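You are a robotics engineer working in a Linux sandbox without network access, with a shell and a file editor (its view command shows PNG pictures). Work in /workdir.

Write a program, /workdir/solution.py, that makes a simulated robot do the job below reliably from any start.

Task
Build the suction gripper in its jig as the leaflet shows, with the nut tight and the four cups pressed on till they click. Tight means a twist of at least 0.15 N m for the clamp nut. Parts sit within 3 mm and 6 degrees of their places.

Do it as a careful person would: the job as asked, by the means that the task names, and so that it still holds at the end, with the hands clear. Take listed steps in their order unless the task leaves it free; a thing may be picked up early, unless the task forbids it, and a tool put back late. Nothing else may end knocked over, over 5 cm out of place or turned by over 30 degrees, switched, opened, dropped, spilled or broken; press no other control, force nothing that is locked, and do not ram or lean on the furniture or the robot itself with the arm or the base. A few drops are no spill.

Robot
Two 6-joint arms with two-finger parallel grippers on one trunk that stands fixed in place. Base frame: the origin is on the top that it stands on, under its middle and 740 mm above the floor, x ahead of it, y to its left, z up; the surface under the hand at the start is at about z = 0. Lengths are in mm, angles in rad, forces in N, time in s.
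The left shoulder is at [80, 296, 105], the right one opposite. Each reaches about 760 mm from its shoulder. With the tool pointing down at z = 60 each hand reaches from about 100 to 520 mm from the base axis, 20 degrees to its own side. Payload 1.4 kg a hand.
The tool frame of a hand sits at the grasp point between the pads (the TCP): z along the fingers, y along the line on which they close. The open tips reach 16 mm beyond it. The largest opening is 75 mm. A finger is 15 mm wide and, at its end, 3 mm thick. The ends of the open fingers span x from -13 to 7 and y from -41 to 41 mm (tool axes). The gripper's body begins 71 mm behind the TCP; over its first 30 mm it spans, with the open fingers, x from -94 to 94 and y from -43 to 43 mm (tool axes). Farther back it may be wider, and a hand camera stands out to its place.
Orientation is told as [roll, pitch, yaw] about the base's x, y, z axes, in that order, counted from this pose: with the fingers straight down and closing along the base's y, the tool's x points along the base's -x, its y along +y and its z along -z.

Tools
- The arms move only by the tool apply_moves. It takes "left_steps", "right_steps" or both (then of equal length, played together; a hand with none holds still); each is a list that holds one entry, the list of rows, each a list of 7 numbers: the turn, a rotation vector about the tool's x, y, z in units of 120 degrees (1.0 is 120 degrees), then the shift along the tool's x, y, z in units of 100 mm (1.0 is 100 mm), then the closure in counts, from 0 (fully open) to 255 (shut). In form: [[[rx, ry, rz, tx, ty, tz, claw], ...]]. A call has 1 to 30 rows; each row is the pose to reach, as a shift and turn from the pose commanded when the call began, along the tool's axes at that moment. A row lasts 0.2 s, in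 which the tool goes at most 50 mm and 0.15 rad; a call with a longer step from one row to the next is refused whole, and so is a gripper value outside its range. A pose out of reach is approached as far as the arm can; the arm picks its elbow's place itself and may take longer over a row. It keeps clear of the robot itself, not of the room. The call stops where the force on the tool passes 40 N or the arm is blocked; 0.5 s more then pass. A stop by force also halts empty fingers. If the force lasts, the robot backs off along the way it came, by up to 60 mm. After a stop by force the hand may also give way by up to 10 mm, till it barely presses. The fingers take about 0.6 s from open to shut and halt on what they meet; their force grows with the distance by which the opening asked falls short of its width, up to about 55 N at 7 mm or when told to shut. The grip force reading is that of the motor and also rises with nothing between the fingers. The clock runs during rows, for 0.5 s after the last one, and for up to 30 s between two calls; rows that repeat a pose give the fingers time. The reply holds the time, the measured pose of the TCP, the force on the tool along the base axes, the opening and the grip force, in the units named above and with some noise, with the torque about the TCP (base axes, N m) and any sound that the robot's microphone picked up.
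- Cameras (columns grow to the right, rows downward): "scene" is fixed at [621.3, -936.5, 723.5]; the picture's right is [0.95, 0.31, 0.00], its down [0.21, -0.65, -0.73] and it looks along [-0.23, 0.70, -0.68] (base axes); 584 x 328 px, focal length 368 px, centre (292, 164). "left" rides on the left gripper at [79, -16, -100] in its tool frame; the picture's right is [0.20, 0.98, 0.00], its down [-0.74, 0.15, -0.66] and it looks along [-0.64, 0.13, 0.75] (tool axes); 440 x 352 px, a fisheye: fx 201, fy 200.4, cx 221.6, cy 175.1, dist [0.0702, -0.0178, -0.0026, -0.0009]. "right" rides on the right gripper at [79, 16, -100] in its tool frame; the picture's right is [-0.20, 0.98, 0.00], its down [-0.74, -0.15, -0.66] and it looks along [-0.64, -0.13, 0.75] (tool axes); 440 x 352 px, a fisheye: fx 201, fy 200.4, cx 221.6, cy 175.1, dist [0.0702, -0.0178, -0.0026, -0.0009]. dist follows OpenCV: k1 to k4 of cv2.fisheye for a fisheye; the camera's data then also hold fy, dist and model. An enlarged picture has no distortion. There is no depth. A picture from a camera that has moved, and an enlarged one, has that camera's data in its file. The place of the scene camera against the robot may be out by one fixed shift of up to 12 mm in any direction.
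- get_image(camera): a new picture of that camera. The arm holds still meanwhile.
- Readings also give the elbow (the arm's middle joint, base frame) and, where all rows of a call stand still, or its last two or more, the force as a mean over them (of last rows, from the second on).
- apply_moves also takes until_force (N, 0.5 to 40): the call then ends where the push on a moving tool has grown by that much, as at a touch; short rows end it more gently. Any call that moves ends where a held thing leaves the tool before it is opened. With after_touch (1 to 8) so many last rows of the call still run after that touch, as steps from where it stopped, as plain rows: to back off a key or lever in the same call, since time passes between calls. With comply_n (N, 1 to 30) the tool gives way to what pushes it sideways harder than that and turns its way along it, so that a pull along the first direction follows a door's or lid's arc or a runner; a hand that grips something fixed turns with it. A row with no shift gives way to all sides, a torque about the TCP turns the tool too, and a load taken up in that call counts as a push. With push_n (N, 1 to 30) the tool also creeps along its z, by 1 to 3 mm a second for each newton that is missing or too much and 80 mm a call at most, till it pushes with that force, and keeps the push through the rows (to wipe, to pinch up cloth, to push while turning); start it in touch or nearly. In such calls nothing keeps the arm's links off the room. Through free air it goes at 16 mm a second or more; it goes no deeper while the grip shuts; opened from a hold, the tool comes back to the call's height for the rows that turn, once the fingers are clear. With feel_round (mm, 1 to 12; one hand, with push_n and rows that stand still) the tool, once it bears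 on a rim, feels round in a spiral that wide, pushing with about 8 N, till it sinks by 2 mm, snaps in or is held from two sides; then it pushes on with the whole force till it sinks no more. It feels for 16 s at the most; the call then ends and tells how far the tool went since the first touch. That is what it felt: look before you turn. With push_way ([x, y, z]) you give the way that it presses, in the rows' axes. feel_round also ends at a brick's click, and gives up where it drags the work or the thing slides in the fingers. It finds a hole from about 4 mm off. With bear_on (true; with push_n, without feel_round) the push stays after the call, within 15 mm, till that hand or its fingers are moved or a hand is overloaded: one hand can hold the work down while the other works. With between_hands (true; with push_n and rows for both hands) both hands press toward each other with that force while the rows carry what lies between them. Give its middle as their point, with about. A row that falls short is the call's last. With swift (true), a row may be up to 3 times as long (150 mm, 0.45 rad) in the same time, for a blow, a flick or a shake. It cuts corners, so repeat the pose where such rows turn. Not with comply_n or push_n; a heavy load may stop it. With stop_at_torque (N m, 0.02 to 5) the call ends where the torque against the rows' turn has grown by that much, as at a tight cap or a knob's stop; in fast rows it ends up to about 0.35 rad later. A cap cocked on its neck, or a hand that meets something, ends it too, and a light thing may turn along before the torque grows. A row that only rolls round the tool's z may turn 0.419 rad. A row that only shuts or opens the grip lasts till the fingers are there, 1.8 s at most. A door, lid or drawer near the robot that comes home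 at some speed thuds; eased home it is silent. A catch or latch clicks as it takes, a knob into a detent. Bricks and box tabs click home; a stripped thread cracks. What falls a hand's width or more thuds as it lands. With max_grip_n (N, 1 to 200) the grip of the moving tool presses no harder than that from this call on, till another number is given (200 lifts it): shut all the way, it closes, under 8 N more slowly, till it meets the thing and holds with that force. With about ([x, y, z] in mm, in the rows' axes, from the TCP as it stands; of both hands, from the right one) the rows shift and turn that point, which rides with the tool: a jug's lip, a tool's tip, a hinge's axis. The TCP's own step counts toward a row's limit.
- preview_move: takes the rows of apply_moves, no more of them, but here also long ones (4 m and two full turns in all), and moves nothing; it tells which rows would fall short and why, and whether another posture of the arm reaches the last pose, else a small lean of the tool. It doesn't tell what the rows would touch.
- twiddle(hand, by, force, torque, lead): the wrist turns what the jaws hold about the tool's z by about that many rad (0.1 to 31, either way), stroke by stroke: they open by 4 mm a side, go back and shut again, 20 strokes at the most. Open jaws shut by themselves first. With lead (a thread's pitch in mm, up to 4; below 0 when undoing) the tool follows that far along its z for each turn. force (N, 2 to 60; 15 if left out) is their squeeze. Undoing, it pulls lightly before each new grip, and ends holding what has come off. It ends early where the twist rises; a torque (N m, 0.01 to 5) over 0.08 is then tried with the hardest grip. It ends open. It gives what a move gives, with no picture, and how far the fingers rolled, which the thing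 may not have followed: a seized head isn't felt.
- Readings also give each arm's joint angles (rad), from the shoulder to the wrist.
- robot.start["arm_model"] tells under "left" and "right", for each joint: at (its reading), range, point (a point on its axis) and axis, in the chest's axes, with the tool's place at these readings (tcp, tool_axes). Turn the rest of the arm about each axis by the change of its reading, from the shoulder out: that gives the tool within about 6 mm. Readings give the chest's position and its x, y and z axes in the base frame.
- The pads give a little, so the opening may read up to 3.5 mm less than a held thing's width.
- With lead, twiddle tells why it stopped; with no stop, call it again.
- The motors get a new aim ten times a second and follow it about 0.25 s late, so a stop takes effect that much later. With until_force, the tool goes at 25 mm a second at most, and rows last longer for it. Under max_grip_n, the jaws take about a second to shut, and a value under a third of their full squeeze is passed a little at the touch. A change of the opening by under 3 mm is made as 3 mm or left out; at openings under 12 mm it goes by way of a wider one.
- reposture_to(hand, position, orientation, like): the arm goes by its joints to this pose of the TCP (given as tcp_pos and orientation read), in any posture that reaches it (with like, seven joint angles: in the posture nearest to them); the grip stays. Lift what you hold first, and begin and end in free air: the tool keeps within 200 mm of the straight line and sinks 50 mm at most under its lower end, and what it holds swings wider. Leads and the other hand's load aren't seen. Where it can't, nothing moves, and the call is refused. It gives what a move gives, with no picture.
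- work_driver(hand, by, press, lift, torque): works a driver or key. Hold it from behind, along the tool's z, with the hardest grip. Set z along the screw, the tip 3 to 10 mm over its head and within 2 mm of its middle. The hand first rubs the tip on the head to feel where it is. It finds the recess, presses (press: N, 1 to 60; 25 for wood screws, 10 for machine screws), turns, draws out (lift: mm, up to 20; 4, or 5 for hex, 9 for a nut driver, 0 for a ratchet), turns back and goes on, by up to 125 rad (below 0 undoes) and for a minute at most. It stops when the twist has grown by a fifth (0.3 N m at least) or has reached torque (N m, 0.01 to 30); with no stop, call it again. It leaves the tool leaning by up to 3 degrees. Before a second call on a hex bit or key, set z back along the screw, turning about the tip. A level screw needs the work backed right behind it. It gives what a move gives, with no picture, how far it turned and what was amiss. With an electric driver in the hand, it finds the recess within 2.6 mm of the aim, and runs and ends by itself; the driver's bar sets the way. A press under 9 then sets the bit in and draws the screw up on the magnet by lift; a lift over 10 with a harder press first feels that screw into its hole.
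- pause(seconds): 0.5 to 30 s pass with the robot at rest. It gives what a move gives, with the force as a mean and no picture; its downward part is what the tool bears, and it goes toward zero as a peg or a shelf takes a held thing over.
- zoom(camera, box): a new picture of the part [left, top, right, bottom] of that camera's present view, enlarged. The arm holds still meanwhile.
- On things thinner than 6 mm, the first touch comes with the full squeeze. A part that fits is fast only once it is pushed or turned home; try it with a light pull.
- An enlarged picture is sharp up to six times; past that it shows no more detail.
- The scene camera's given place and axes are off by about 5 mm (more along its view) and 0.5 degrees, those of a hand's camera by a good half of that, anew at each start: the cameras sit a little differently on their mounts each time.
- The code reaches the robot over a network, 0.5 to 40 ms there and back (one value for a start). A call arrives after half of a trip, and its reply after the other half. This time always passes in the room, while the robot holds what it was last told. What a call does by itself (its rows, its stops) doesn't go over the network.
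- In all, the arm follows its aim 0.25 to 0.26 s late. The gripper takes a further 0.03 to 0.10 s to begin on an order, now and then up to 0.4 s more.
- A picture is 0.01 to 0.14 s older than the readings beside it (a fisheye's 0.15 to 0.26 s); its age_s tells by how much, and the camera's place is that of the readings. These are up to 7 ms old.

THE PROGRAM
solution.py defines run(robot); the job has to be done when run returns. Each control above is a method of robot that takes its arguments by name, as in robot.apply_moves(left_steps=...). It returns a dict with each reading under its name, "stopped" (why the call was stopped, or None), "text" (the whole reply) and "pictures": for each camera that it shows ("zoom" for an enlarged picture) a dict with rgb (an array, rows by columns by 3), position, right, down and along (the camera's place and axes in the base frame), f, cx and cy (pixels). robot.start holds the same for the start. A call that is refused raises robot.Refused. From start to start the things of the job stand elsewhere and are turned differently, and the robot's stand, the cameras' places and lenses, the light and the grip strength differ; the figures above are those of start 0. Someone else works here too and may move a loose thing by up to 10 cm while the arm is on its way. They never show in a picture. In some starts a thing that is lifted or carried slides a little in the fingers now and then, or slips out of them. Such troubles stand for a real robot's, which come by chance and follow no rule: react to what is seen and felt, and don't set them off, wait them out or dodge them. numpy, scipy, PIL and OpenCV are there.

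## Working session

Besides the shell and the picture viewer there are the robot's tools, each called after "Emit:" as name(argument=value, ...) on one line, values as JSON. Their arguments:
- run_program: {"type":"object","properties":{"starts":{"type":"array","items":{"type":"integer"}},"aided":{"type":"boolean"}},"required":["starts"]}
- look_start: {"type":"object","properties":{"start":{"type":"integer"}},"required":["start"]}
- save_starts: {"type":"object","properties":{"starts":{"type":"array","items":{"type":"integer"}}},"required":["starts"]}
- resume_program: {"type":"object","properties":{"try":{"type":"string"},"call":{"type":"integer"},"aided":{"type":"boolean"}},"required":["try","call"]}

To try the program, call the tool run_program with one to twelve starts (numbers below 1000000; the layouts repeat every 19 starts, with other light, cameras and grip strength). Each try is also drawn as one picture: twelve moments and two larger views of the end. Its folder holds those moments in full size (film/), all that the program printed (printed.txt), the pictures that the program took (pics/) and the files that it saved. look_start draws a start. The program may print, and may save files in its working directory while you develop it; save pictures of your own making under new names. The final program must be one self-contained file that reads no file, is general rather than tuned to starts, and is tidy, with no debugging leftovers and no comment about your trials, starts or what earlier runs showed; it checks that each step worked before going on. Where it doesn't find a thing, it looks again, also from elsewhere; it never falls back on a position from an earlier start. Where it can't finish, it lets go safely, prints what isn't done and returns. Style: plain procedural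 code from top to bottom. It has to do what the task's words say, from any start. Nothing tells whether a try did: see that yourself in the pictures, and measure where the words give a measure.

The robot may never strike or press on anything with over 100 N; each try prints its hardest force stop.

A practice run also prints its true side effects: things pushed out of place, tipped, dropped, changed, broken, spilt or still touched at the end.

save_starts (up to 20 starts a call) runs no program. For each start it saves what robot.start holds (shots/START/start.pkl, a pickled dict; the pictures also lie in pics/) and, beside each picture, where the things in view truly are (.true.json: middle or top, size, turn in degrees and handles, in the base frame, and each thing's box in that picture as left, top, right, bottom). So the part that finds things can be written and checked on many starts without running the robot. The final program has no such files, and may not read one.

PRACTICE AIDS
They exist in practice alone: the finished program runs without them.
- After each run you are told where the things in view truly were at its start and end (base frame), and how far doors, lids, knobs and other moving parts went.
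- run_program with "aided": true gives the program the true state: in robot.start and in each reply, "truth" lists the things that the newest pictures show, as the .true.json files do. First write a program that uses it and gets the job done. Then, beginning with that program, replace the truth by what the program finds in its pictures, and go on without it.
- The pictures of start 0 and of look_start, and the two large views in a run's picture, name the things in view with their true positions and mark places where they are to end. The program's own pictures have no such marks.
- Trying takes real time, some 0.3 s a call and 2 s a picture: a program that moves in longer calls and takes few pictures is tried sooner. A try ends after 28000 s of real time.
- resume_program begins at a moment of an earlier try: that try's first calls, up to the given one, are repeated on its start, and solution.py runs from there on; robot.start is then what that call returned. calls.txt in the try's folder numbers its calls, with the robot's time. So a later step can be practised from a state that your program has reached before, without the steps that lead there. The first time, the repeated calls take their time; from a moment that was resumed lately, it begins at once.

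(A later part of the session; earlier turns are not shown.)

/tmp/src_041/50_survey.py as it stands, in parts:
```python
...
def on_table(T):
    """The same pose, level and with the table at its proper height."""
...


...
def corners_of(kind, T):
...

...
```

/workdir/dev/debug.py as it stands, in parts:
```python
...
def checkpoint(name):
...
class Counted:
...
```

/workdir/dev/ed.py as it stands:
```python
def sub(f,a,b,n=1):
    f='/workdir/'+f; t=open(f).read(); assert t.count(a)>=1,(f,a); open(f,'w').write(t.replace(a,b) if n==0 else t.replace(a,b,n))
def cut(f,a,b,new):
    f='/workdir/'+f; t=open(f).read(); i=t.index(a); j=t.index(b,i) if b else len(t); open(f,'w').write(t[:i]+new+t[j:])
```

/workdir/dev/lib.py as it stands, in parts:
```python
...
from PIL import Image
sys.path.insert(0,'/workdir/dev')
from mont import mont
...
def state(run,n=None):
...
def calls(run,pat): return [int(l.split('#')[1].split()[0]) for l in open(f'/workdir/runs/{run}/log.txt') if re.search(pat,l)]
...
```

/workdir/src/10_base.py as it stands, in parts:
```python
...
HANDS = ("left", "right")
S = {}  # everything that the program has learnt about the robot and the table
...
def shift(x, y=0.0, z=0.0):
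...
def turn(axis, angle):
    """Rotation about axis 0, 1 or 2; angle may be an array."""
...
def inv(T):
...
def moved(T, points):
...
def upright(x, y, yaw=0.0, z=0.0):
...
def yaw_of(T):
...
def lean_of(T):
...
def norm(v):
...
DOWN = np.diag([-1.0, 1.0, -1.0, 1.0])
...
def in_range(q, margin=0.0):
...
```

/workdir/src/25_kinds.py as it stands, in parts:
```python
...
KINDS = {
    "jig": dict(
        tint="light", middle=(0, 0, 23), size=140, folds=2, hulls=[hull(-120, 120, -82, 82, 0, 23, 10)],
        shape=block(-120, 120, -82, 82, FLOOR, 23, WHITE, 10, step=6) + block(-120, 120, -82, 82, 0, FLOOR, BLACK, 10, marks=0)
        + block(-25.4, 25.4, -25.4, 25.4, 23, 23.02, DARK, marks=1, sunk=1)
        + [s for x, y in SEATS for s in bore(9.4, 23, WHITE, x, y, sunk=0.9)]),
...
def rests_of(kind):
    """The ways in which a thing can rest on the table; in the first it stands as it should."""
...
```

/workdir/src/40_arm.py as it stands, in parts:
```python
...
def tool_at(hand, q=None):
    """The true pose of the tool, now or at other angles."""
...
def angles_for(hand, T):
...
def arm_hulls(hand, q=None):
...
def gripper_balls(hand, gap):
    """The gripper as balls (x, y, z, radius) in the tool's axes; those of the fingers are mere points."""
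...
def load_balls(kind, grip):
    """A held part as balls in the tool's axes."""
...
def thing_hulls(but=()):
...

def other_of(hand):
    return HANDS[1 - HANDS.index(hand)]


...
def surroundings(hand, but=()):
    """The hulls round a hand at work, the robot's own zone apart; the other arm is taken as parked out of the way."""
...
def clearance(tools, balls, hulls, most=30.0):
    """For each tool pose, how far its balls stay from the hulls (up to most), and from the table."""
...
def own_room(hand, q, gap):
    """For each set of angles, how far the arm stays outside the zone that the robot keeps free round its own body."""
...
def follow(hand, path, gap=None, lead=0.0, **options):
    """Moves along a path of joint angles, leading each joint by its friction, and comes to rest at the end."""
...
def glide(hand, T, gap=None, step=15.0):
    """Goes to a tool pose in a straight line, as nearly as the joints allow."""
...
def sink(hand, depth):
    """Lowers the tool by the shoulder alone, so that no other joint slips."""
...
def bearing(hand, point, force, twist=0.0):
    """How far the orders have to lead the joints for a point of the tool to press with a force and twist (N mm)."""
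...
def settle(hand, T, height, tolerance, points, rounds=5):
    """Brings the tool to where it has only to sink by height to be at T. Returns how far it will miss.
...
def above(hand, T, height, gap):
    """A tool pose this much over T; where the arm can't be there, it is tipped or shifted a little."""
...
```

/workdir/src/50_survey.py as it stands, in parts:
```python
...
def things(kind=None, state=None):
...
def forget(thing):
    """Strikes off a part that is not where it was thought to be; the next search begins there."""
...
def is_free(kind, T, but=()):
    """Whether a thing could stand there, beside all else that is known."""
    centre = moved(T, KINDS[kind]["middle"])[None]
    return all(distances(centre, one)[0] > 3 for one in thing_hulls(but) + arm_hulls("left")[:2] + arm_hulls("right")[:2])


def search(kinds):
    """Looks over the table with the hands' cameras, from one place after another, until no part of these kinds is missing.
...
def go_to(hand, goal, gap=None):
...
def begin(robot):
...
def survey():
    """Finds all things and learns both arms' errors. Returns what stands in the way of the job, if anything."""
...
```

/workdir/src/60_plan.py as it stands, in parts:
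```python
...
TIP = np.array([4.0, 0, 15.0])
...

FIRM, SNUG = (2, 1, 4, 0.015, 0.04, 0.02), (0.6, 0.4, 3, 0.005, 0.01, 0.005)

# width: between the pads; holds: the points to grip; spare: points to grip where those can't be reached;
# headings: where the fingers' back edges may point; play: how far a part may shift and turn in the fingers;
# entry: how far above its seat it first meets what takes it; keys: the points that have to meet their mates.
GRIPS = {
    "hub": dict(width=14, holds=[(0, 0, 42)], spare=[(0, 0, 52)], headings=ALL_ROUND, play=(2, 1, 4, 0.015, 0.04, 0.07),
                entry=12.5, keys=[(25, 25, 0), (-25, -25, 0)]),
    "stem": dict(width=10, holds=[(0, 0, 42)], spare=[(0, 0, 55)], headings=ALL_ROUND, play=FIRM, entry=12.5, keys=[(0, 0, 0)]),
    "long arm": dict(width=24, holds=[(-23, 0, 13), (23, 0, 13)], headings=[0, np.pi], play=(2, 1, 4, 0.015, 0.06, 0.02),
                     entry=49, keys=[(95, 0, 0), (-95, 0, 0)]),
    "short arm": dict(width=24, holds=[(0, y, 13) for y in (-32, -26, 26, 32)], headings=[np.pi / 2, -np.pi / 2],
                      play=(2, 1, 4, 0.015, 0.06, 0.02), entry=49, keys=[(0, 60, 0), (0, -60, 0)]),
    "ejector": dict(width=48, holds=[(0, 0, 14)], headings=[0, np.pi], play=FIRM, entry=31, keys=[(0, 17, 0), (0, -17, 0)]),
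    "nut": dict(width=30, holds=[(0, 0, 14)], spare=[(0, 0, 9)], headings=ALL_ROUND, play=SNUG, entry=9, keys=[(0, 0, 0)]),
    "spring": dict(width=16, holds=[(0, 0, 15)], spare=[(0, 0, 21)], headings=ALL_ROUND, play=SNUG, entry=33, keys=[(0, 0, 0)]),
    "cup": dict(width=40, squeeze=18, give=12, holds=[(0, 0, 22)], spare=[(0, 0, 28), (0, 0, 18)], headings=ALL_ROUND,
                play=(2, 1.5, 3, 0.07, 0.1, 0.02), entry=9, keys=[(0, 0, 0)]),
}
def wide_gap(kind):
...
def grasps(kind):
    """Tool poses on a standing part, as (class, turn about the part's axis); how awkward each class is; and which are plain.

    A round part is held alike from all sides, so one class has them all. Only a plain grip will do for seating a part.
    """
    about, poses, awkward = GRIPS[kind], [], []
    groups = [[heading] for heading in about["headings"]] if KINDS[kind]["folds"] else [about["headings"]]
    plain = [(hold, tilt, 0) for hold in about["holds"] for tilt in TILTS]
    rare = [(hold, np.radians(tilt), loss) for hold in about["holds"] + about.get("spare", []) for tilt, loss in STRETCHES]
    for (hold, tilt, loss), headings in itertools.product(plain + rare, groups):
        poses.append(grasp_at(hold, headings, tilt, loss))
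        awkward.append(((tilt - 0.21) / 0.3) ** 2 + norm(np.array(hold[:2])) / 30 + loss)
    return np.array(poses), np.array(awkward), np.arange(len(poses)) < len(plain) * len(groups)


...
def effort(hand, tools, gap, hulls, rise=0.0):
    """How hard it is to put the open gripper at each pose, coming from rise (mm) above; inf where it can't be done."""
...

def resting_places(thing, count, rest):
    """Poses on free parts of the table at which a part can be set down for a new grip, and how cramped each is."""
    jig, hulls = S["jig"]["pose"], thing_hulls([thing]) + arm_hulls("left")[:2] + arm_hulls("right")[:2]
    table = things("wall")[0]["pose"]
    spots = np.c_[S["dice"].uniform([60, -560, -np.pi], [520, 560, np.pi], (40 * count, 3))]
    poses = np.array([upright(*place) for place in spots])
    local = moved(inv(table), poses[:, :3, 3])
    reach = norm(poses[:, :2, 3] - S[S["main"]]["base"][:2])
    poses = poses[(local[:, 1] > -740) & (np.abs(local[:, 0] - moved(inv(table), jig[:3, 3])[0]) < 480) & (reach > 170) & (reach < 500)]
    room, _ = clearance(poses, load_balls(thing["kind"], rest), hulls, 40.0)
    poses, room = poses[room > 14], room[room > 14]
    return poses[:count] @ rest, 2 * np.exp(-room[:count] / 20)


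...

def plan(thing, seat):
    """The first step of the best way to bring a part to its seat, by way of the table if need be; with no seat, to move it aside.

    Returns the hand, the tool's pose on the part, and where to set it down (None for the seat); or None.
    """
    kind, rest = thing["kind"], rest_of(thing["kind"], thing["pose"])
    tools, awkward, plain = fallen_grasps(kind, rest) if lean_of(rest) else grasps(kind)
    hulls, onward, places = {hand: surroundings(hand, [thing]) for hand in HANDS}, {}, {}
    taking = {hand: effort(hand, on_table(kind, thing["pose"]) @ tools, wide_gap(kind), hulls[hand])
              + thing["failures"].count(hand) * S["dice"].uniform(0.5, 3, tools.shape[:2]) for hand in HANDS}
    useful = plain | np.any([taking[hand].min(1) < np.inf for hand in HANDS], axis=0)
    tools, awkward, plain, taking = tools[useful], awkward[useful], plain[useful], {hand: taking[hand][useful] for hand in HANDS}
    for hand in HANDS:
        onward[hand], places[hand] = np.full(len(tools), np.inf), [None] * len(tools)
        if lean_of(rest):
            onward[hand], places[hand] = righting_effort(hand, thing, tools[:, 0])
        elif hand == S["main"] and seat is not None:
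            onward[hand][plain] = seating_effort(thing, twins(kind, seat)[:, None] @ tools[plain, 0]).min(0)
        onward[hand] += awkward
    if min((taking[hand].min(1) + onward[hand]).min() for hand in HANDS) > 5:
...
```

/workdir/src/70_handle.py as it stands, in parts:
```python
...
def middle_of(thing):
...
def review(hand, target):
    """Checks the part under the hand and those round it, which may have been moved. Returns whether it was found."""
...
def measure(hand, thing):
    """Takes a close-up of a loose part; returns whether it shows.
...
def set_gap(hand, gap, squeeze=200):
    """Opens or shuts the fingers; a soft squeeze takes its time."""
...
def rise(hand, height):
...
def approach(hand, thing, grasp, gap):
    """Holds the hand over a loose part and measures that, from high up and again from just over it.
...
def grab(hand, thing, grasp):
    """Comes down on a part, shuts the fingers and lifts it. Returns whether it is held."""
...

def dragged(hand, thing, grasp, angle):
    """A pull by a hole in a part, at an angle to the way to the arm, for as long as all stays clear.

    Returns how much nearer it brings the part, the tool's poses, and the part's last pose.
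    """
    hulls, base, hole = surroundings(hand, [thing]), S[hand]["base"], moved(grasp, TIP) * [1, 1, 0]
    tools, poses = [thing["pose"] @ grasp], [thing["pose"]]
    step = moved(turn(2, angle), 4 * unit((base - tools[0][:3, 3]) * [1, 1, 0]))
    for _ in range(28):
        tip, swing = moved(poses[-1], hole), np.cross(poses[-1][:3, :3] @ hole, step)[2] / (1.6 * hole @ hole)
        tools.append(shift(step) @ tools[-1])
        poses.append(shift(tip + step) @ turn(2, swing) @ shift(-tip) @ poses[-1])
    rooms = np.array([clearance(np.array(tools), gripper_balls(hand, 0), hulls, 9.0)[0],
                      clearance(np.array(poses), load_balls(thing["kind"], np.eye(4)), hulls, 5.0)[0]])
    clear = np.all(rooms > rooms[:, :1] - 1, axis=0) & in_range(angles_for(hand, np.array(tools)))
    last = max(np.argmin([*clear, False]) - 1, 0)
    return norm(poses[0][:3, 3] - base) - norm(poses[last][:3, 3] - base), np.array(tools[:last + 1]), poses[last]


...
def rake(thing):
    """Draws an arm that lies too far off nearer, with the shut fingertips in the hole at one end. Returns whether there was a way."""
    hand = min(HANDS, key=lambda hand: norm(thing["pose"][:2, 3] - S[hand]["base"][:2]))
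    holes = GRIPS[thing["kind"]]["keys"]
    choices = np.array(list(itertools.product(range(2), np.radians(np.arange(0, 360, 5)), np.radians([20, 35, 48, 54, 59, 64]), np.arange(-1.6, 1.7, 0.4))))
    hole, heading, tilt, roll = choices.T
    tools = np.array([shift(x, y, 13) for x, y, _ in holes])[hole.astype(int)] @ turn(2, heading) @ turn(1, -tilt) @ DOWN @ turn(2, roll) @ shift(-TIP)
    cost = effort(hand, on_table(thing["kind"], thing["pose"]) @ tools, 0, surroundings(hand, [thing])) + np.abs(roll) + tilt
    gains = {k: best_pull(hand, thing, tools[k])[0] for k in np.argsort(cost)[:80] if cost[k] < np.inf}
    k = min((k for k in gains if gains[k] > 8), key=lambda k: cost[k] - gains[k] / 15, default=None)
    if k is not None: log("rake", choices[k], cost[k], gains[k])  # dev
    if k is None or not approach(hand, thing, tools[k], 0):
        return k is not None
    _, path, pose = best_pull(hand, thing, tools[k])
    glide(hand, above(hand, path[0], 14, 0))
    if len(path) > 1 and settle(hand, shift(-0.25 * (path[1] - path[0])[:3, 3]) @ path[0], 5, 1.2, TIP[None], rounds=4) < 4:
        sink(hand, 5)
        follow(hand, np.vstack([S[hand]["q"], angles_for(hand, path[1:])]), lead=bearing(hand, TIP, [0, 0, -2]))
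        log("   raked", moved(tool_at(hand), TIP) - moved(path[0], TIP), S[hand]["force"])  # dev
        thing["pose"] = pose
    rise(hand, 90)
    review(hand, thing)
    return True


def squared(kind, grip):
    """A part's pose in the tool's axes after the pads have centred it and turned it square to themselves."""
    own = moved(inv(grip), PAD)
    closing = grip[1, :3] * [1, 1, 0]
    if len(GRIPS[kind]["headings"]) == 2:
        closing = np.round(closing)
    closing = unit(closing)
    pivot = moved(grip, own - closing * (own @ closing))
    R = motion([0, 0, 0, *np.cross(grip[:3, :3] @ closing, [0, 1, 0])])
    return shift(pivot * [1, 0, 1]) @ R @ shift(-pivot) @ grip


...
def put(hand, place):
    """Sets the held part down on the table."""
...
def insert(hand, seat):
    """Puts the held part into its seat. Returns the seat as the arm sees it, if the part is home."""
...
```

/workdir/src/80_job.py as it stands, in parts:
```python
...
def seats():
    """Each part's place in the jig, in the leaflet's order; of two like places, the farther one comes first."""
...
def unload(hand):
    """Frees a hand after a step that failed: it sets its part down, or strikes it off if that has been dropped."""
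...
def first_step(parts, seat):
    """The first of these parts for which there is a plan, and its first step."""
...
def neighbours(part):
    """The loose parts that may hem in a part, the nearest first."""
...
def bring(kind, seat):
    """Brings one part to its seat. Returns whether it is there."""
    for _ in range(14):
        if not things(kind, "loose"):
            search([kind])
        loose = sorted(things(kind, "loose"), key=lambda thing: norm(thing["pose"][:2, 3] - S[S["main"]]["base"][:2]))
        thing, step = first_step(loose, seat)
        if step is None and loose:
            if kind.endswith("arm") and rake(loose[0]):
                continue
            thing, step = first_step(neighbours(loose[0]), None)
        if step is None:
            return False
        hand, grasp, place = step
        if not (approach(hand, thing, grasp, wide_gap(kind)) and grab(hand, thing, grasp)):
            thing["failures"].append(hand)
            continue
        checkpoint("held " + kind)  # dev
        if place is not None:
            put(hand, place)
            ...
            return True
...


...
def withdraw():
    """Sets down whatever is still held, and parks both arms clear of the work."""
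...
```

```bash
cd /workdir && grep -h "lost \|FORGET\|SECOND LOOK" runs/04[0-3]*/log.txt -H | grep -v "\[\]" | sed 's/  */ /g; s/runs\///; s/\/log.txt:/ /' | cut -d' ' -f1,4- | cut -c1-100
```

```text
040_start196 #665 FORGET cup [ 615.83 -280.98 1.71]
040_start197 #466 FORGET long arm [376.59 15.56 190.19]
040_start202 461 #249 lost spring [array([-21.62, 6.37])]
040_start202 461 #249 lost stem [array([-25.61, 9.59])]
040_start202 582 #319 FORGET stem [436.97 -4.91 0. ]
040_start202 651 #359 FORGET long arm [246.38 106.15 0. ]
040_start202 #472 lost cup [array([-17.92, 26. ])]
040_start202 #614 FORGET spring [ 39.39 169.19 0. ]
040_start203 #495 FORGET spring [ 432.51 -281.01 48.5 ]
040_start207 397 #239 lost short arm [array([ 54.7 , -54.94])]
040_start207 #679 lost cup [array([-1.62, 0.72])]
040_start208 #515 FORGET spring [ 393.34 -148.04 48.5 ]
041_start198 980 #477 FORGET spring [189.95 42.97 -0.15]
041_start202 264 #148 lost hub [array([-52.06, 43.07])]
041_start206 505 #270 FORGET short arm [ 726.09 -571.82 1.37]
041_start206 535 #282 lost short arm [array([ 29.32, -29.28])]
041_start206 562 #292 lost short arm [array([ -8.4 , -20.08])]
041_start206 #580 FORGET cup [ 435.95 -455.97 0. ]
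041_start206 #728 FORGET cup [ 410.43 -436.23 0.3 ]
041_start206 #733 FORGET cup [ 410.33 -434.89 0.32]
041_start206 #750 FORGET cup [ 410.92 -434.21 0.2 ]
041_start206 #758 FORGET cup [ 410.27 -434.54 0.28]
041_start206 #763 FORGET cup [ 410.68 -435.11 -0. ]
041_start206 #771 FORGET cup [ 410.93 -433.69 0.33]
041_start206 #776 FORGET cup [ 410.65 -434.98 0.11]
041_start206 #781 FORGET cup [ 410.49 -434.62 0.1 ]
041_start206 #798 FORGET cup [ 410.29 -435.42 0.31]
041_start206 #803 FORGET cup [ 411.1 -434.97 0.09]
042_start209 277 #141 FORGET stem [ 223.4 -545.45 122.93]
042_start209 355 #185 FORGET nut [151.02 36.56 109.49]
042_start209 439 #230 FORGET hub [ 291.11 -449.64 132.85]
042_start209 492 #258 FORGET cup [163.89 -55.54 123.42]
042_start209 570 #290 lost cup [array([ 0.39, -0.66])]
042_start209 610 #309 lost cup [array([-0.48, -1.99])]
042_start209 680 #349 FORGET spring [ 336.35 -530. 148.45]
042_start209 718 #365 SECOND LOOK FAILED spring
042_start209 726 #369 lost spring [array([-62.97, 34.02])]
042_start209 741 #376 SECOND LOOK FAILED spring
042_start209 749 #380 lost spring [array([-79.12, 45.52])]
042_start210 172 #93 FORGET stem [ 255.57 -396.81 153.03]
042_start210 251 #137 FORGET hub [ 246.97 -397.04 137.45]
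042_start210 307 #159 SECOND LOOK FAILED nut
042_start210 341 #179 FORGET cup [ 429.88 -331.82 110.11]
042_start210 454 #247 FORGET spring [ 82.28 -137.12 125.74]
042_start211 200 #114 FORGET stem [262.62 -52.11 110.51]
042_start211 288 #160 FORGET hub [ 502.41 -351.14 124.83]
042_start211 335 #187 FORGET cup [ 398.81 -505.65 125.65]
042_start211 460 #247 lost spring [array([-12.33, -2.11])]
042_start211 460 #247 SECOND LOOK FAILED spring
042_start211 500 #265 FORGET spring [ 295.44 -508.92 119.53]
042_start211 523 #275 SECOND LOOK FAILED spring
042_start211 652 #330 SECOND LOOK FAILED spring
042_start211 736 #376 FORGET nut [117.17 -88.31 115.22]
042_start211 758 #383 lost nut [array([16.24, -4.76])]
042_start211 796 #393 lost nut [array([-3.26, 2.53])]
042_start211 796 #393 SECOND LOOK FAILED nut
042_start213 204 #108 FORGET stem [170.72 74.8 109.76]
042_start213 242 #127 FORGET spring [ 230.27 -410.69 147.34]
042_start213 329 #176 FORGET cup [ 340.66 -429.82 128.62]
042_start213 395 #206 lost cup [array([-0.78, -1.77])]
042_start213 733 #313 FORGET hub [ 164.26 -543.42 108. ]
042_start213 814 #348 lost spring [array([-37.36, -97.43])]
042_start213 #370 FORGET nut [100.49 -80.69 110.03]
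043_start215 #540 SECOND LOOK FAILED cup
043_start215 #544 lost cup [array([-70.29, 73.28])]
043_start218 189 #112 lost stem [array([-0.25, -0.19])]
043_start220 467 #270 lost tray [array([1.81, 0.25])]
043_start220 568 #330 FORGET ejector [ 597.97 -164.55 170.37]
043_start221 166 #97 FORGET hub [328.7 19.22 222.78]
043_start221 438 #256 lost long arm [array([13.64, 11.32])]
043_start221 516 #295 SECOND LOOK FAILED short arm
043_start222 #566 SECOND LOOK FAILED cup
043_start222 #570 lost cup [array([-54.42, -90.96])]
043_start223 422 #244 SECOND LOOK FAILED short arm
043_start225 480 #271 lost short arm [array([10.91, 7.95])]
043_start225 629 #357 SECOND LOOK FAILED nut
043_start225 644 #362 lost nut [array([ -6.29, -79.29])]
043_start225 #678 SECOND LOOK FAILED cup
```

```bash
cd /workdir && cat > /tmp/e1.py <<'EOF'
import sys; sys.path.insert(0,'/workdir/dev')
from ed import *
sub('src/60_plan.py','''    for (hold, tilt, loss), headings in itertools.product(plain + rare, groups):''','''    rare += [(hold, tilt, 9 + 0.15 * about["width"]) for hold in about["holds"] + about["spare"] for tilt in FARTHEST] if "spare" in about else []
    for (hold, tilt, loss), headings in itertools.product(plain + rare, groups):''')
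sub('src/60_plan.py','''
FIRM, SNUG''','''FARTHEST = np.radians([53, 57, 60, 62, 65])  # the tilts at which a round part is taken with the very tips

FIRM, SNUG''')
EOF
python3 /tmp/e1.py; cat > dev/t_mc.py <<'EOF'
exec(open('/workdir/dev/lib.py').read())
from multiprocessing import Pool
RUNS=['040_start191','037_start40','040_start193','037_start42','037_start43','043_start215','043_start216','043_start217','043_start218','043_start220','043_start221','043_start222','043_start223','043_start224','043_start225','040_start207','040_start208']
def log(*a): pass
def load(run,step):
    c=calls(run,'checkpoint before %d '%step)
    if not c: return False
    state(run,c[0]); S['handled']=True
    for t in S['things']: t['strayed']=False; t.setdefault('failures',[])
    return True
def fake():
    g=globals()
    g['approach']=lambda *a: True
    for n in ('glide','sink','follow','rise','review'): g[n]=lambda *a,**k: True
    g['settle']=lambda *a,**k: 0
def solve(th,seat):
    for i in range(4):
        if plan(th,seat): return 'ok' if i==0 else 'rake%d'%i
        if not rake(th): break
    return 'aside' if first_step(neighbours(th),None)[1] else 'FAIL'
def one(job):
    run,seed,mode=job; rng=np.random.default_rng(seed); fake()
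    while not load(run,step:=int(rng.integers(17) if mode!='cup' else rng.integers(13,17))):
        if mode=='cup': return None
    kind,seat=seats()[step]
    loose=sorted(things(kind,'loose'),key=lambda t:norm(t['pose'][:2,3]-S[S['main']]['base'][:2]))
    if not loose: return None
    th=loose[0]; P0=th['pose']
    for _ in range(200):
        a=rng.uniform(0,6.283); d=rng.uniform(50,100)
        rests=rests_of(kind); rest=rests[min(1,len(rests)-1)] if mode!='stand' else rests[0]
        T=upright(P0[0,3]+d*np.cos(a),P0[1,3]+d*np.sin(a),rng.uniform(0,6.283) if mode!='stand' else yaw_of(P0)+rng.uniform(-.5,.5))@rest
        if clearance(T[None],load_balls(kind,np.eye(4)),thing_hulls([th])+arm_hulls('left')[:2]+arm_hulls('right')[:2])[0][0]>(10 if mode=='stand' else 1): break
    th['pose']=T; r=min(norm(T[:2,3]-S[h]['base'][:2]) for h in HANDS)
    try: res=solve(th,seat)
    except KeyError: res='FAIL'
    return run[-3:],seed,kind,int(r),T[:2,3].round().astype(int).tolist(),res
if __name__=='__main__':
    import collections
    mode,n=sys.argv[1],int(sys.argv[2])
    R=[r for r in Pool(2).map(one,[(RUNS[i%len(RUNS)],i,mode) for i in range(n)],4) if r]
    print(collections.Counter(r[-1] for r in R))
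    for r in R:
        if r[-1]!='ok': print(*r)
EOF
python3 - <<'EOF'
import sys; sys.path.insert(0,'/workdir/dev')
from ed import *
sub('src/70_handle.py','holes = GRIPS[thing["kind"]]["keys"]','holes = {"long arm":GRIPS["long arm"],"short arm":GRIPS["short arm"]}[thing["kind"]]["keys"]')
EOF
export OMP_NUM_THREADS=1; time python3 dev/t_mc.py stand 300; time python3 dev/t_mc.py fall 200
```

```text
Counter({'ok': 293, 'FAIL': 5, 'rake1': 2})
217 7 cup 755 [752, -603] FAIL
220 9 ejector 654 [706, -407] FAIL
220 43 short arm 718 [762, -144] rake1
225 184 short arm 651 [623, -629] rake1
t40 256 ejector 691 [664, -636] FAIL
220 281 ejector 662 [713, -416] FAIL
220 298 ejector 681 [732, -414] FAIL
Still running in the background as job /tmp/bash_jobs.1000/259593263bdd (pid 12505).
real	3m6.426s
user	5m13.285s
sys	0m44.153s
```

```bash
tail -n +9 /tmp/bash_jobs.1000/259593263bdd/stdout | awk '{printf "%s | ", $0} END{print ""}'
```

```text
Counter({'ok': 175, 'FAIL': 25}) | 217 7 cup 755 [752, -603] FAIL | 225 14 stem 468 [451, -41] FAIL | 207 15 cup 698 [742, -447] FAIL | 224 30 stem 94 [87, 390] FAIL | t42 37 stem 250 [228, -114] FAIL | 215 39 cup 663 [719, -377] FAIL | 216 40 spring 113 [50, -187] FAIL | 220 43 short arm 738 [784, -156] FAIL | 223 46 nut 477 [537, -320] FAIL | t43 55 cup 660 [711, -409] FAIL | 217 58 nut 541 [574, -471] FAIL | 222 62 ejector 407 [408, -512] FAIL | 225 65 stem 545 [580, -135] FAIL | 207 66 cup 699 [711, -555] FAIL | 191 68 nut 680 [695, -545] FAIL | t40 69 hub 248 [104, 55] FAIL | 221 78 spring 336 [387, 220] FAIL | t40 86 cup 655 [715, -261] FAIL | 225 99 cup 508 [568, -276] FAIL | 215 124 cup 574 [632, -349] FAIL | 217 160 stem 95 [151, -270] FAIL | 218 161 cup 704 [705, -583] FAIL | 208 169 nut 631 [609, -611] FAIL | t42 173 stem 124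 [153, -217] FAIL | t40 188 ejector 642 [547, -719] FAIL | 
```

```bash
cd /workdir && cat > /tmp/e1.py <<'EOF'
import sys; sys.path.insert(0,'/workdir/dev')
from ed import *
cut('src/70_handle.py','def dragged(','def squared(','''def handiness(hand, thing, poses):
    """How well a part can be got at in each pose, which is best at a middling reach and far from other things; and its room there."""
    middles = (poses @ [*KINDS[thing["kind"]]["middle"], 1])[:, :3]
    room = np.minimum(clearance(poses, load_balls(thing["kind"], np.eye(4)), all_hulls([thing]), 50.0)[0], table_room(middles) + 50)
    return 1.5 * room - np.abs(norm(middles[:, :2] - S[hand]["base"][:2]) - 330), room


def dragged(hand, thing, tool, way):
    """Moves the tool along a way, with the part at its tips, for as long as all stays clear and that helps.

    Returns how much handier the part then lies, the tool's poses, and the part's last pose.
    """
    tools, poses = np.array([shift(4 * k * way) @ tool for k in range(29)]), [thing["pose"]]
    for tip in (tools[:-1] @ [*TIP, 1])[:, :3]:
        lever = (tip - moved(poses[-1], KINDS[thing["kind"]]["middle"])) * [1, 1, 0]
        poses.append(shift(tip + 4 * way) @ turn(2, np.cross(lever, way)[2] / (0.4 * lever @ lever + 50)) @ shift(-tip) @ poses[-1])
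    q, (merit, room) = angles_for(hand, tools), handiness(hand, thing, np.array(poses))
    rooms = np.array([clearance(tools, gripper_balls(hand, 0), surroundings(hand, [thing]), 9.0)[0],
                      np.minimum(own_room(hand, np.nan_to_num(q), 0), 4), np.minimum(room, 5)])
    clear = np.all(rooms > rooms[:, :1] - 1, axis=0) & in_range(q)
    last = merit[:max(np.argmin([*clear, False]), 1)].argmax()
    return merit[last] - merit[0], tools[:last + 1], poses[last]


def rakings(hand, thing, holes):
    """The likeliest of many random ways to move a part with the shut fingertips: by one of its holes, or with none, from behind.

    Returns the cost, the tool's pose and the direction of each.
    """
    dice, T, middle, count = S["dice"], on_table(thing["kind"], thing["pose"]), middle_of(thing) * [1, 1, 0], 8000
    ways, tilt, roll = turn(2, dice.uniform(0, 2 * np.pi, count))[:, :3, 0], 1.13 * dice.random(count) ** 0.5, dice.uniform(-1.7, 1.7, count)
    heading = np.arctan2(*(middle - S[hand]["base"])[1::-1]) + dice.normal(0, 1, count) * np.maximum(1.2 - tilt, 0.12)
    tools = turn(2, heading) @ turn(1, -tilt) @ DOWN @ turn(2, roll)
    if holes:
        tips, awkward = moved(T, dice.choice(holes, count)), np.abs(roll)
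    else:
        behind = dice.uniform(-4, 25, count)
        tips = middle + [0, 0, 4] - ways * (behind + ((middle - corners_of(thing["kind"], T)) @ ways.T).max(0))[:, None]
        awkward = 2 + 3 * np.abs(np.sum(tools[:, :3, 0] * ways, 1)) + behind / 15
    tools[:, :3, 3] = tips - tools[:, :3, :3] @ TIP
    cost = effort(hand, tools, 0, surroundings(hand, [thing] if holes else [])) + tilt + awkward
    able = np.flatnonzero(cost < np.inf)
    promise = handiness(hand, thing, np.array([shift(50 * way) for way in ways[able]]).reshape(-1, 4, 4) @ T)[0]
    return [(cost[k], tools[k], ways[k]) for k in able[np.argsort(cost[able] - promise / 10)[:60]]]


def rake(thing):
    """Draws a part that can't be gripped where it lies to a better place. Returns whether there was a way."""
    hand, T = min(HANDS, key=lambda hand: norm(middle_of(thing)[:2] - S[hand]["base"][:2])), on_table(thing["kind"], thing["pose"])
    holes = [] if lean_of(T) else GRIPS[thing["kind"]].get("holes", [])
    choices = rakings(hand, thing, []) + (rakings(hand, thing, holes) if holes else [])
    gains = [dragged(hand, thing, tool, way)[0] for _, tool, way in choices]
    best = min((k for k, gain in enumerate(gains) if gain > 8), key=lambda k: choices[k][0] - gains[k] / 15, default=None)
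    if best is None:
        return False
    grasp, way = inv(T) @ choices[best][1], choices[best][2]
    log("rake", thing["kind"], "cost", round(choices[best][0], 1), "gain", round(gains[best]), "tip", moved(choices[best][1], TIP) - middle_of(thing), "way", way, "tilt", round(np.degrees(np.pi - lean_of(choices[best][1]))))  # dev
    if approach(hand, thing, grasp, 0):
        _, path, pose = dragged(hand, thing, thing["pose"] @ grasp, way)
        glide(hand, above(hand, path[0], 14, 0))
        if len(path) > 1 and settle(hand, shift(-way) @ path[0], 5, 1.2, TIP[None], rounds=4) < 4:
            sink(hand, 5)
            follow(hand, np.vstack([S[hand]["q"], angles_for(hand, path[1:])]), lead=bearing(hand, TIP, [0, 0, -2]))
            log("   raked", moved(tool_at(hand), TIP) - moved(path[0], TIP), S[hand]["force"])  # dev
            thing.update(pose=pose, strayed=True)
        rise(hand, 90)
        if not review(hand, thing):
            forget(thing)
    return True


''')
sub('src/40_arm.py','''def other_of(hand):''','''def all_hulls(but=()):
    """The hulls of all that stands on the table, the arms' feet included."""
    return thing_hulls(but) + arm_hulls("left")[:2] + arm_hulls("right")[:2]


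def other_of(hand):''')
sub('src/50_survey.py','''for one in thing_hulls(but) + arm_hulls("left")[:2] + arm_hulls("right")[:2])''','''for one in all_hulls(but))''')
cut('src/60_plan.py','def resting_places(','    poses, room = poses[room > 14]','''def table_room(points):
    """How far points lie inside that part of the table, round the jig, which is surely not near its edge."""
    local = moved(inv(things("wall")[0]["pose"]), np.vstack([S["jig"]["pose"][:3, 3], points]))
    return np.minimum(local[1:, 1] + 740, 480 - np.abs(local[1:, 0] - local[0, 0]))


def resting_places(thing, count, rest):
    """Poses on free parts of the table at which a part can be set down for a new grip, and how cramped each is."""
    poses = np.array([upright(*place) for place in S["dice"].uniform([60, -560, -np.pi], [520, 560, np.pi], (40 * count, 3))])
    reach = norm(poses[:, :2, 3] - S[S["main"]]["base"][:2])
    poses = poses[(table_room(poses[:, :3, 3]) > 0) & (reach > 170) & (reach < 500)]
    room, _ = clearance(poses, load_balls(thing["kind"], rest), all_hulls([thing]), 40.0)
''')
sub('src/60_plan.py','def plan(thing, seat):','def plan(thing, seat, ignored=()):')
sub('src/60_plan.py','{hand: surroundings(hand, [thing]) for hand in HANDS}, {}, {}','{hand: surroundings(hand, [thing, *ignored]) for hand in HANDS}, {}, {}')
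sub('src/60_plan.py','''keys: the points that have to meet their mates.''','''keys: the points that have to meet their mates;
# holes: where the fingertips can catch it to draw it nearer.''')
sub('src/60_plan.py','keys=[(95, 0, 0), (-95, 0, 0)])','keys=[(95, 0, 0), (-95, 0, 0)], holes=[(95, 0, 13), (-95, 0, 13)])')
sub('src/60_plan.py','keys=[(0, 60, 0), (0, -60, 0)])','keys=[(0, 60, 0), (0, -60, 0)], holes=[(0, 60, 13), (0, -60, 13)])')
sub('src/60_plan.py','keys=[(0, 17, 0), (0, -17, 0)])','keys=[(0, 17, 0), (0, -17, 0)],\n                    holes=[(0, 0, 19)])')
sub('src/60_plan.py','play=SNUG, entry=9, keys=[(0, 0, 0)])','play=SNUG, entry=9, keys=[(0, 0, 0)],\n                holes=[(0, 0, 16)])')
sub('src/60_plan.py','0.1, 0.02), entry=9, keys=[(0, 0, 0)])','0.1, 0.02), entry=9, keys=[(0, 0, 0)], holes=[(0, 0, 26)])')
sub('src/80_job.py','''        if step is None and loose:
            if kind.endswith("arm") and rake(loose[0]):
                continue
            thing, step = first_step(neighbours(loose[0]), None)
''','''        if step is None and loose and plan(loose[0], seat, neighbours(loose[0])):
            thing, step = first_step(neighbours(loose[0]), None)
        if step is None and any(rake(thing) for thing in loose):
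            continue
''')
sub('dev/t_mc.py','''        if not rake(th): break
    return 'aside' if first_step(neighbours(th),None)[1] else 'FAIL\'''','''        if plan(th,seat,neighbours(th)) and first_step(neighbours(th),None)[1]: return 'aside%d'%i
        if not rake(th): break
    return 'FAIL%d'%i''')
sub('dev/t_mc.py','for i in range(n)],4)','for i in (range(n) if len(sys.argv)<4 else map(int,sys.argv[3:]))],1)')
sub('dev/t_mc.py',"    try: res=solve(th,seat)\n    except KeyError: res='FAIL'\n","    t0=time.time(); res=solve(th,seat)\n")
sub('dev/t_mc.py',".tolist(),res",".tolist(),th['pose'][:2,3].round().astype(int).tolist(),round(time.time()-t0),res")
EOF
python3 /tmp/e1.py; export OMP_NUM_THREADS=1; python3 dev/t_mc.py stand 0 7 9 43 184 256 281 298; timeout 500 python3 dev/t_mc.py fall 0 14 15 30 37 39 40 43 46 55 58 62 65 66 68 69 78 86 99 124 160 161 169 173 188
```

```text
Counter({'rake1': 7})
217 7 cup 755 [752, -603] [657, -543] 16 rake1
220 9 ejector 654 [706, -407] [599, -375] 9 rake1
220 43 short arm 718 [762, -144] [665, -191] 8 rake1
225 184 short arm 651 [623, -629] [544, -637] 9 rake1
t40 256 ejector 691 [664, -636] [584, -558] 6 rake1
220 281 ejector 662 [713, -416] [602, -398] 8 rake1
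220 298 ejector 681 [732, -414] [622, -393] 6 rake1
```

```bash
cd /workdir && python3 - <<'EOF'
import sys; sys.path.insert(0,'/workdir/dev')
from ed import *
cut('dev/t_mc.py',"    R=[r for r in Pool",None,'''    R=[]
    for r in Pool(2).imap_unordered(one,[(RUNS[i%len(RUNS)],i,mode) for i in (range(n) if len(sys.argv)<4 else map(int,sys.argv[3:]))]):
        if r: R.append(r)
        if r and r[-1]!='ok': print(*r,flush=True)
    print(collections.Counter(r[-1] for r in R))
''')
EOF
export OMP_NUM_THREADS=1; timeout 560 python3 dev/t_mc.py fall 0 14 15 30 37 39 40 43 46 55 58 62 65 66 68 69 78 86 99 124 160 161 169 173 188
```

```text
225 14 stem 468 [451, -41] [451, -41] 20 aside0
224 30 stem 94 [87, 390] [119, 389] 27 FAIL1
t42 37 stem 250 [228, -114] [267, -23] 36 rake2
215 39 cup 663 [719, -377] [644, -460] 122 rake1
216 40 spring 113 [50, -187] [50, -187] 17 FAIL0
220 43 short arm 738 [784, -156] [784, -156] 5 FAIL0
223 46 nut 477 [537, -320] [537, -320] 36 aside0
207 15 cup 698 [742, -447] [752, -375] 276 FAIL2
217 58 nut 541 [574, -471] [479, -412] 38 rake1
222 62 ejector 407 [408, -512] [408, -512] 18 aside0
225 65 stem 545 [580, -135] [546, -156] 19 rake1
t43 55 cup 660 [711, -409] [525, -525] 178 rake2
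207 66 cup 699 [711, -555] [672, -450] 128 rake1
191 68 nut 680 [695, -545] [565, -525] 65 rake2
t40 69 hub 248 [104, 55] [136, 9] 28 rake1
221 78 spring 336 [387, 220] [317, 133] 19 rake1
```

```bash
cd /workdir && python3 - <<'EOF'
import sys; sys.path.insert(0,'/workdir/dev')
from ed import *
sub('src/60_plan.py','''    useful = plain | np.any([taking[hand].min(1) < np.inf for hand in HANDS], axis=0)
''','''    able = np.any([taking[hand].min(1) < np.inf for hand in HANDS], axis=0)
    if not able.any():
        log("plan", kind, thing["pose"][:2, 3], "no grip")  # dev
        return None
    useful = plain | able
''')
sub('dev/t_mc.py','for i in range(4):','for i in range(6):')
EOF
export OMP_NUM_THREADS=1; timeout 560 python3 dev/t_mc.py fall 0 15 30 40 43 86 99 124 160 161 169 173 188
```

```text
207 15 cup 698 [742, -447] [761, -440] 3 FAIL1
216 40 spring 113 [50, -187] [50, -187] 2 FAIL0
220 43 short arm 738 [784, -156] [784, -156] 1 FAIL0
224 30 stem 94 [87, 390] [131, 394] 7 FAIL2
t40 86 cup 655 [715, -261] [681, -368] 25 rake1
225 99 cup 508 [568, -276] [480, -314] 30 rake1
217 160 stem 95 [151, -270] [151, -270] 2 FAIL0
215 124 cup 574 [632, -349] [543, -282] 24 rake1
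218 161 cup 704 [705, -583] [600, -624] 24 rake1
t42 173 stem 124 [153, -217] [96, -121] 4 rake1
t40 188 ejector 642 [547, -719] [381, -569] 7 rake2
208 169 nut 631 [609, -611] [490, -555] 19 rake2
Counter({'rake1': 5, 'FAIL0': 3, 'rake2': 2, 'FAIL1': 1, 'FAIL2': 1})
```

```bash
cd /workdir && cat > dev/t_push.py <<'EOF'
def far(kind):
    return max(things(kind, "loose"), key=lambda t: min(norm(t["pose"][:2, 3] - S[h]["base"][:2]) for h in HANDS))
def tell(name, thing, before):
    now = things(thing["kind"], "loose")
    ok = any(t is thing for t in now)
    print(name, thing["kind"], before.round().astype(int), "->", thing["pose"][:2, 3].round().astype(int) if ok else "lost", round(np.degrees(lean_of(thing["pose"]))))
def run(robot):
    robot = Counted(robot)
    begin(robot)
    print(survey())
    rng = np.random.default_rng(int(abs(robot.start["left_tcp_pos"][0]) * 10))
    thing = far("cup"); before = thing["pose"][:2, 3].copy()
    if norm(before - S["right"]["base"][:2]) > 700:
        for _ in range(3):
            step = plan(thing, seats()[-1][1])
            if step and approach(step[0], thing, step[1], wide_gap("cup")) and grab(step[0], thing, step[1]):
                put(step[0], step[2]); tell("tip grip", thing, before); break
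    for kind in ("ejector", "cup", "nut", "spring"):
        thing = far(kind); before = thing["pose"][:2, 3].copy()
        checkpoint("rake " + kind)
        if rake(thing):
            if thing["state"] == "loose": measure(S["working"], thing)
            tell("rake", thing, before)
        else: print("no rake", kind)
        search([kind])
    for kind in ("cup", "stem", "nut"):
        thing = far(kind); step = plan(thing, [s for k, s in seats() if k == kind][0])
        if step and approach(step[0], thing, step[1], wide_gap(kind)) and grab(step[0], thing, step[1]):
            hand = step[0]; arm = S[hand]
            for _ in range(400):
                a, r = rng.uniform(-0.6, 0.4), rng.uniform(540, 640)
                place = upright(*(arm["base"][:2] + r * np.array([np.cos(a), np.sin(a)])), rng.uniform(0, 6.3))
                T = shift(0, 0, 45) @ place @ turn(1, 1.1) @ inv(arm["grip"])
                if clearance(place[None], load_balls(kind, np.eye(4)), all_hulls(), 60.)[0][0] > 50 and table_room(place[None, :3, 3])[0] > -20 and effort(hand, T, 75, surroundings(hand)) < 8 and go_to(hand, angles_for(hand, T)):
                    break
            else:
                unload(hand); continue
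            log("DROP", kind, (tool_at(hand) @ arm["grip"])[:3, 3])
            set_gap(hand, 75); set_gap(hand, 0); unload(hand); search([kind])
            thing = things(kind, "loose")[-1]; before = thing["pose"][:2, 3].copy(); print("lies at", round(np.degrees(lean_of(thing["pose"]))), end=" ")
            if rake(thing):
                if thing["state"] == "loose": measure(S["working"], thing)
                tell("push", thing, before)
            else: print("no push", kind)
            search([kind])
    withdraw()
EOF
python3 build.py dev dev/t_push.py && cat build.py
```

```text
2390 lines
import glob,sys,re
mode=sys.argv[1] if len(sys.argv)>1 else 'dev'
text=''.join(open(f).read() for f in sorted(glob.glob('/workdir/src/*.py')))
if mode=='final':
    text=''.join(l for l in text.splitlines(True) if not l.rstrip().endswith('# dev'))
else:
    text+=open('/workdir/dev/debug.py').read()
    for f in sys.argv[2:]: text+='\n\n'+open(f).read()
compile(text,'solution.py','exec')
open('/workdir/solution.py','w').write(text)
print(len(text.splitlines()),'lines')
```

Emit:
run_program(starts=[215,220,214,217])

```text
start 215: the program ran to its end; ended at 437 s after 210 calls; force stops 1, the hardest at 40 N; side effects: none; picture: runs/044_start215/film.png
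truly, at the start (base frame, mm): square hub middle [169.0, 78.0, 35.0], turned 24.0 degrees; long arm middle [361.0, 92.0, 8.0], turned 125.0 degrees; short arm middle [505.0, -227.0, 11.0], turned 136.0 degrees; vacuum ejector middle [446.0, -379.0, 11.0], turned -16.0 degrees; cup stem middle [466.0, -13.0, 36.0], turned -134.0 degrees; coil spring middle [251.0, 76.0, 12.0], turned -173.0 degrees; cup stem middle [214.0, -62.0, 36.0], turned -13.0 degrees; cup stem middle [279.0, 229.0, 36.0], turned -150.0 degrees; coil spring middle [186.0, 144.0, 12.0], turned 74.0 degrees; cup stem middle [74.0, 132.0, 36.0], turned 45.0 degrees; clamp nut middle [285.0, -252.0, 9.0], turned -107.0 degrees; suction cup middle [768.0, -376.0, 16.0], turned -152.0 degrees; suction cup middle [608.0, -268.0, 16.0], turned -31.0 degrees; suction cup middle [497.0, -312.0, 16.0], turned -43.0 degrees; suction cup middle [667.0, -342.0, 16.0], turned -51.0 degrees; assembly jig middle [364.0, -131.0, 12.0], turned -45.0 degrees
truly, at the end (base frame, mm): square hub middle [169.0, 78.0, 35.0], turned 24.0 degrees; long arm middle [361.0, 92.0, 8.0], turned 125.0 degrees; short arm middle [505.0, -227.0, 11.0], turned 136.0 degrees; vacuum ejector middle [238.0, -270.0, 11.0], turned 153.0 degrees; cup stem middle [500.0, -685.0, 8.0], turned -60.0 degrees; coil spring middle [251.0, 76.0, 12.0], turned -173.0 degrees; cup stem middle [214.0, -62.0, 36.0], turned -13.0 degrees; cup stem middle [279.0, 229.0, 36.0], turned -150.0 degrees; coil spring middle [186.0, 144.0, 12.0], turned 74.0 degrees; cup stem middle [74.0, 132.0, 36.0], turned 45.0 degrees; clamp nut middle [402.0, -471.0, 9.0], turned -140.0 degrees; suction cup middle [799.0, -361.0, 16.0], turned 91.0 degrees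; suction cup middle [608.0, -268.0, 16.0], turned -31.0 degrees; suction cup middle [497.0, -312.0, 16.0], turned -43.0 degrees; suction cup middle [667.0, -342.0, 16.0], turned -51.0 degrees
None
rake ejector [ 441 -363] -> lost 0
rake cup [ 786 -349] -> [ 787 -348] 67
rake nut [ 286 -236] -> [ 291 -241] 0
rake spring [255  93] -> [256  91] 0
lies at 90 push stem [ 526 -652] -> [ 526 -650] 96

start 220: the program ran to its end; ended at 448 s after 209 calls; force stops 0; side effects: none; picture: runs/044_start220/film.png
truly, at the start (base frame, mm): square hub middle [89.0, -151.0, 35.0], turned 159.0 degrees; long arm middle [374.0, -28.0, 8.0], turned -51.0 degrees; short arm middle [687.0, -168.0, 11.0], turned -49.0 degrees; vacuum ejector middle [653.0, -381.0, 11.0], turned 134.0 degrees; cup stem middle [245.0, -297.0, 36.0], turned 95.0 degrees; coil spring middle [208.0, -56.0, 12.0], turned 22.0 degrees; cup stem middle [73.0, 46.0, 36.0], turned 8.0 degrees; coil spring middle [187.0, 22.0, 12.0], turned 146.0 degrees; cup stem middle [297.0, -28.0, 36.0], turned 55.0 degrees; coil spring middle [121.0, 107.0, 12.0], turned -51.0 degrees; cup stem middle [230.0, -15.0, 36.0], turned 62.0 degrees; coil spring middle [80.0, -33.0, 12.0], turned -16.0 degrees; clamp nut middle [500.0, -372.0, 9.0], turned 59.0 degrees; suction cup middle [656.0, -508.0, 16.0], turned 2.0 degrees; suction cup middle [335.0, -363.0, 16.0], turned 160.0 degrees; suction cup middle [570.0, -176.0, 16.0], turned -9.0 degrees
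truly, at the end (base frame, mm): square hub middle [89.0, -151.0, 35.0], turned 159.0 degrees; long arm middle [374.0, -28.0, 8.0], turned -51.0 degrees; short arm middle [687.0, -168.0, 11.0], turned -49.0 degrees; vacuum ejector middle [586.0, -348.0, 11.0], turned 136.0 degrees; cup stem middle [245.0, -297.0, 36.0], turned 95.0 degrees; coil spring middle [208.0, -56.0, 12.0], turned 22.0 degrees; cup stem middle [73.0, 46.0, 36.0], turned 8.0 degrees; coil spring middle [187.0, 22.0, 12.0], turned 146.0 degrees; cup stem middle [584.0, -478.0, 7.0], turned -155.0 degrees; coil spring middle [121.0, 107.0, 12.0], turned -51.0 degrees; cup stem middle [230.0, -15.0, 36.0], turned 62.0 degrees; coil spring middle [80.0, -33.0, 12.0], turned -16.0 degrees; clamp nut middle [435.0, -449.0, 9.0], turned 121.0 degrees; suction cup middle [640.0, -504.0, 15.0], turned 17.0 degrees; suction cup middle [335.0, -363.0, 16.0], turned 160.0 degrees; suction cup middle [570.0, -176.0, 16.0], turned -9.0 degrees
None
rake ejector [ 661 -382] -> [ 594 -350] 0
rake cup [ 662 -507] -> [ 657 -508] 79
rake nut [ 503 -370] -> [ 414 -419] 0
rake spring [195  29] -> [195  28] 0
lies at 96 push stem [ 681 -444] -> [ 573 -443] 90

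start 214: the program ran to its end; ended at 600 s after 275 calls; force stops 0; side effects: none; picture: runs/044_start214/film.png
truly, at the start (base frame, mm): square hub middle [242.0, -79.0, 35.0], turned 36.0 degrees; long arm middle [228.0, 193.0, 8.0], turned -24.0 degrees; short arm middle [573.0, -230.0, 11.0], turned 48.0 degrees; vacuum ejector middle [539.0, -520.0, 11.0], turned -144.0 degrees; cup stem middle [61.0, 64.0, 36.0], turned 33.0 degrees; coil spring middle [343.0, 46.0, 12.0], turned 31.0 degrees; cup stem middle [18.0, 110.0, 36.0], turned 72.0 degrees; coil spring middle [181.0, -290.0, 12.0], turned -92.0 degrees; cup stem middle [120.0, 31.0, 36.0], turned -56.0 degrees; coil spring middle [202.0, -35.0, 12.0], turned -102.0 degrees; cup stem middle [261.0, 21.0, 36.0], turned 95.0 degrees; coil spring middle [394.0, -14.0, 12.0], turned 159.0 degrees; clamp nut middle [554.0, -306.0, 9.0], turned 96.0 degrees; suction cup middle [460.0, -85.0, 16.0], turned 9.0 degrees; suction cup middle [437.0, -462.0, 16.0], turned 148.0 degrees; suction cup middle [681.0, -374.0, 16.0], turned 67.0 degrees
truly, at the end (base frame, mm): square hub middle [242.0, -79.0, 35.0], turned 36.0 degrees; long arm middle [228.0, 193.0, 8.0], turned -24.0 degrees; short arm middle [573.0, -230.0, 11.0], turned 48.0 degrees; vacuum ejector middle [439.0, -552.0, 11.0], turned -136.0 degrees; cup stem middle [61.0, 64.0, 36.0], turned 33.0 degrees; coil spring middle [343.0, 46.0, 12.0], turned 31.0 degrees; cup stem middle [18.0, 110.0, 36.0], turned 72.0 degrees; coil spring middle [181.0, -290.0, 12.0], turned -92.0 degrees; cup stem middle [120.0, 31.0, 36.0], turned -56.0 degrees; coil spring middle [202.0, -35.0, 12.0], turned -102.0 degrees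; cup stem middle [550.0, -426.0, 7.0], turned 159.0 degrees; coil spring middle [313.0, -37.0, 12.0], turned 158.0 degrees; clamp nut middle [135.0, 98.0, 9.0], turned -179.0 degrees; suction cup middle [460.0, -85.0, 16.0], turned 9.0 degrees; suction cup middle [437.0, -462.0, 16.0], turned 148.0 degrees; suction cup middle [544.0, -524.0, 16.0], turned 137.0 degrees
None
rake ejector [ 549 -518] -> [ 446 -549] 0
rake cup [ 688 -373] -> [ 680 -389] 67
rake nut [ 558 -306] -> [ 465 -364] 0
rake spring [396 -15] -> [316 -36] 0
lies at 180 push cup [ 534 -588] -> [ 548 -524] 180
lies at 96 push stem [ 635 -413] -> [ 550 -390] 96

start 217: the program ran to its end; ended at 584 s after 275 calls; force stops 0; side effects: none; picture: runs/044_start217/film.png
truly, at the start (base frame, mm): square hub middle [112.0, 18.0, 35.0], turned -126.0 degrees; long arm middle [302.0, 68.0, 8.0], turned -25.0 degrees; short arm middle [602.0, -207.0, 11.0], turned -141.0 degrees; vacuum ejector middle [278.0, -434.0, 11.0], turned -86.0 degrees; cup stem middle [294.0, -43.0, 36.0], turned 82.0 degrees; coil spring middle [431.0, -57.0, 12.0], turned -155.0 degrees; cup stem middle [146.0, -114.0, 36.0], turned 66.0 degrees; coil spring middle [167.0, -18.0, 12.0], turned -104.0 degrees; cup stem middle [208.0, -234.0, 36.0], turned 162.0 degrees; coil spring middle [16.0, 72.0, 12.0], turned 46.0 degrees; cup stem middle [289.0, 234.0, 36.0], turned 176.0 degrees; coil spring middle [195.0, 34.0, 12.0], turned 9.0 degrees; suction cup middle [493.0, -81.0, 16.0], turned 101.0 degrees; suction cup middle [473.0, -477.0, 16.0], turned 140.0 degrees; suction cup middle [677.0, -548.0, 16.0], turned 23.0 degrees; suction cup middle [494.0, -320.0, 16.0], turned -13.0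 degrees
truly, at the end (base frame, mm): square hub middle [112.0, 18.0, 35.0], turned -126.0 degrees; long arm middle [247.0, 119.0, 8.0], turned -25.0 degrees; short arm middle [602.0, -207.0, 11.0], turned -141.0 degrees; vacuum ejector middle [315.0, -488.0, 11.0], turned -87.0 degrees; cup stem middle [608.0, -388.0, 7.0], turned -137.0 degrees; coil spring middle [355.0, -33.0, 12.0], turned -169.0 degrees; cup stem middle [146.0, -114.0, 36.0], turned 66.0 degrees; coil spring middle [167.0, -18.0, 12.0], turned -104.0 degrees; cup stem middle [208.0, -234.0, 36.0], turned 162.0 degrees; coil spring middle [16.0, 72.0, 12.0], turned 46.0 degrees; cup stem middle [289.0, 234.0, 36.0], turned 176.0 degrees; coil spring middle [195.0, 34.0, 12.0], turned 9.0 degrees; clamp nut middle [497.0, -140.0, 9.0], turned 35.0 degrees; suction cup middle [493.0, -81.0, 16.0], turned 101.0 degrees; suction cup middle [473.0, -477.0, 16.0], turned 140.0 degrees; suction cup middle [663.0, -543.0, 15.0], turned 47.0 degrees
None
rake ejector [ 278 -430] -> [ 314 -483] 0
rake cup [ 682 -548] -> [ 675 -557] 79
rake nut [ 526 -427] -> [ 441 -393] 0
rake spring [430 -53] -> [355 -31] 0
lies at 96 push stem [ 685 -353] -> [ 581 -364] 96
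```

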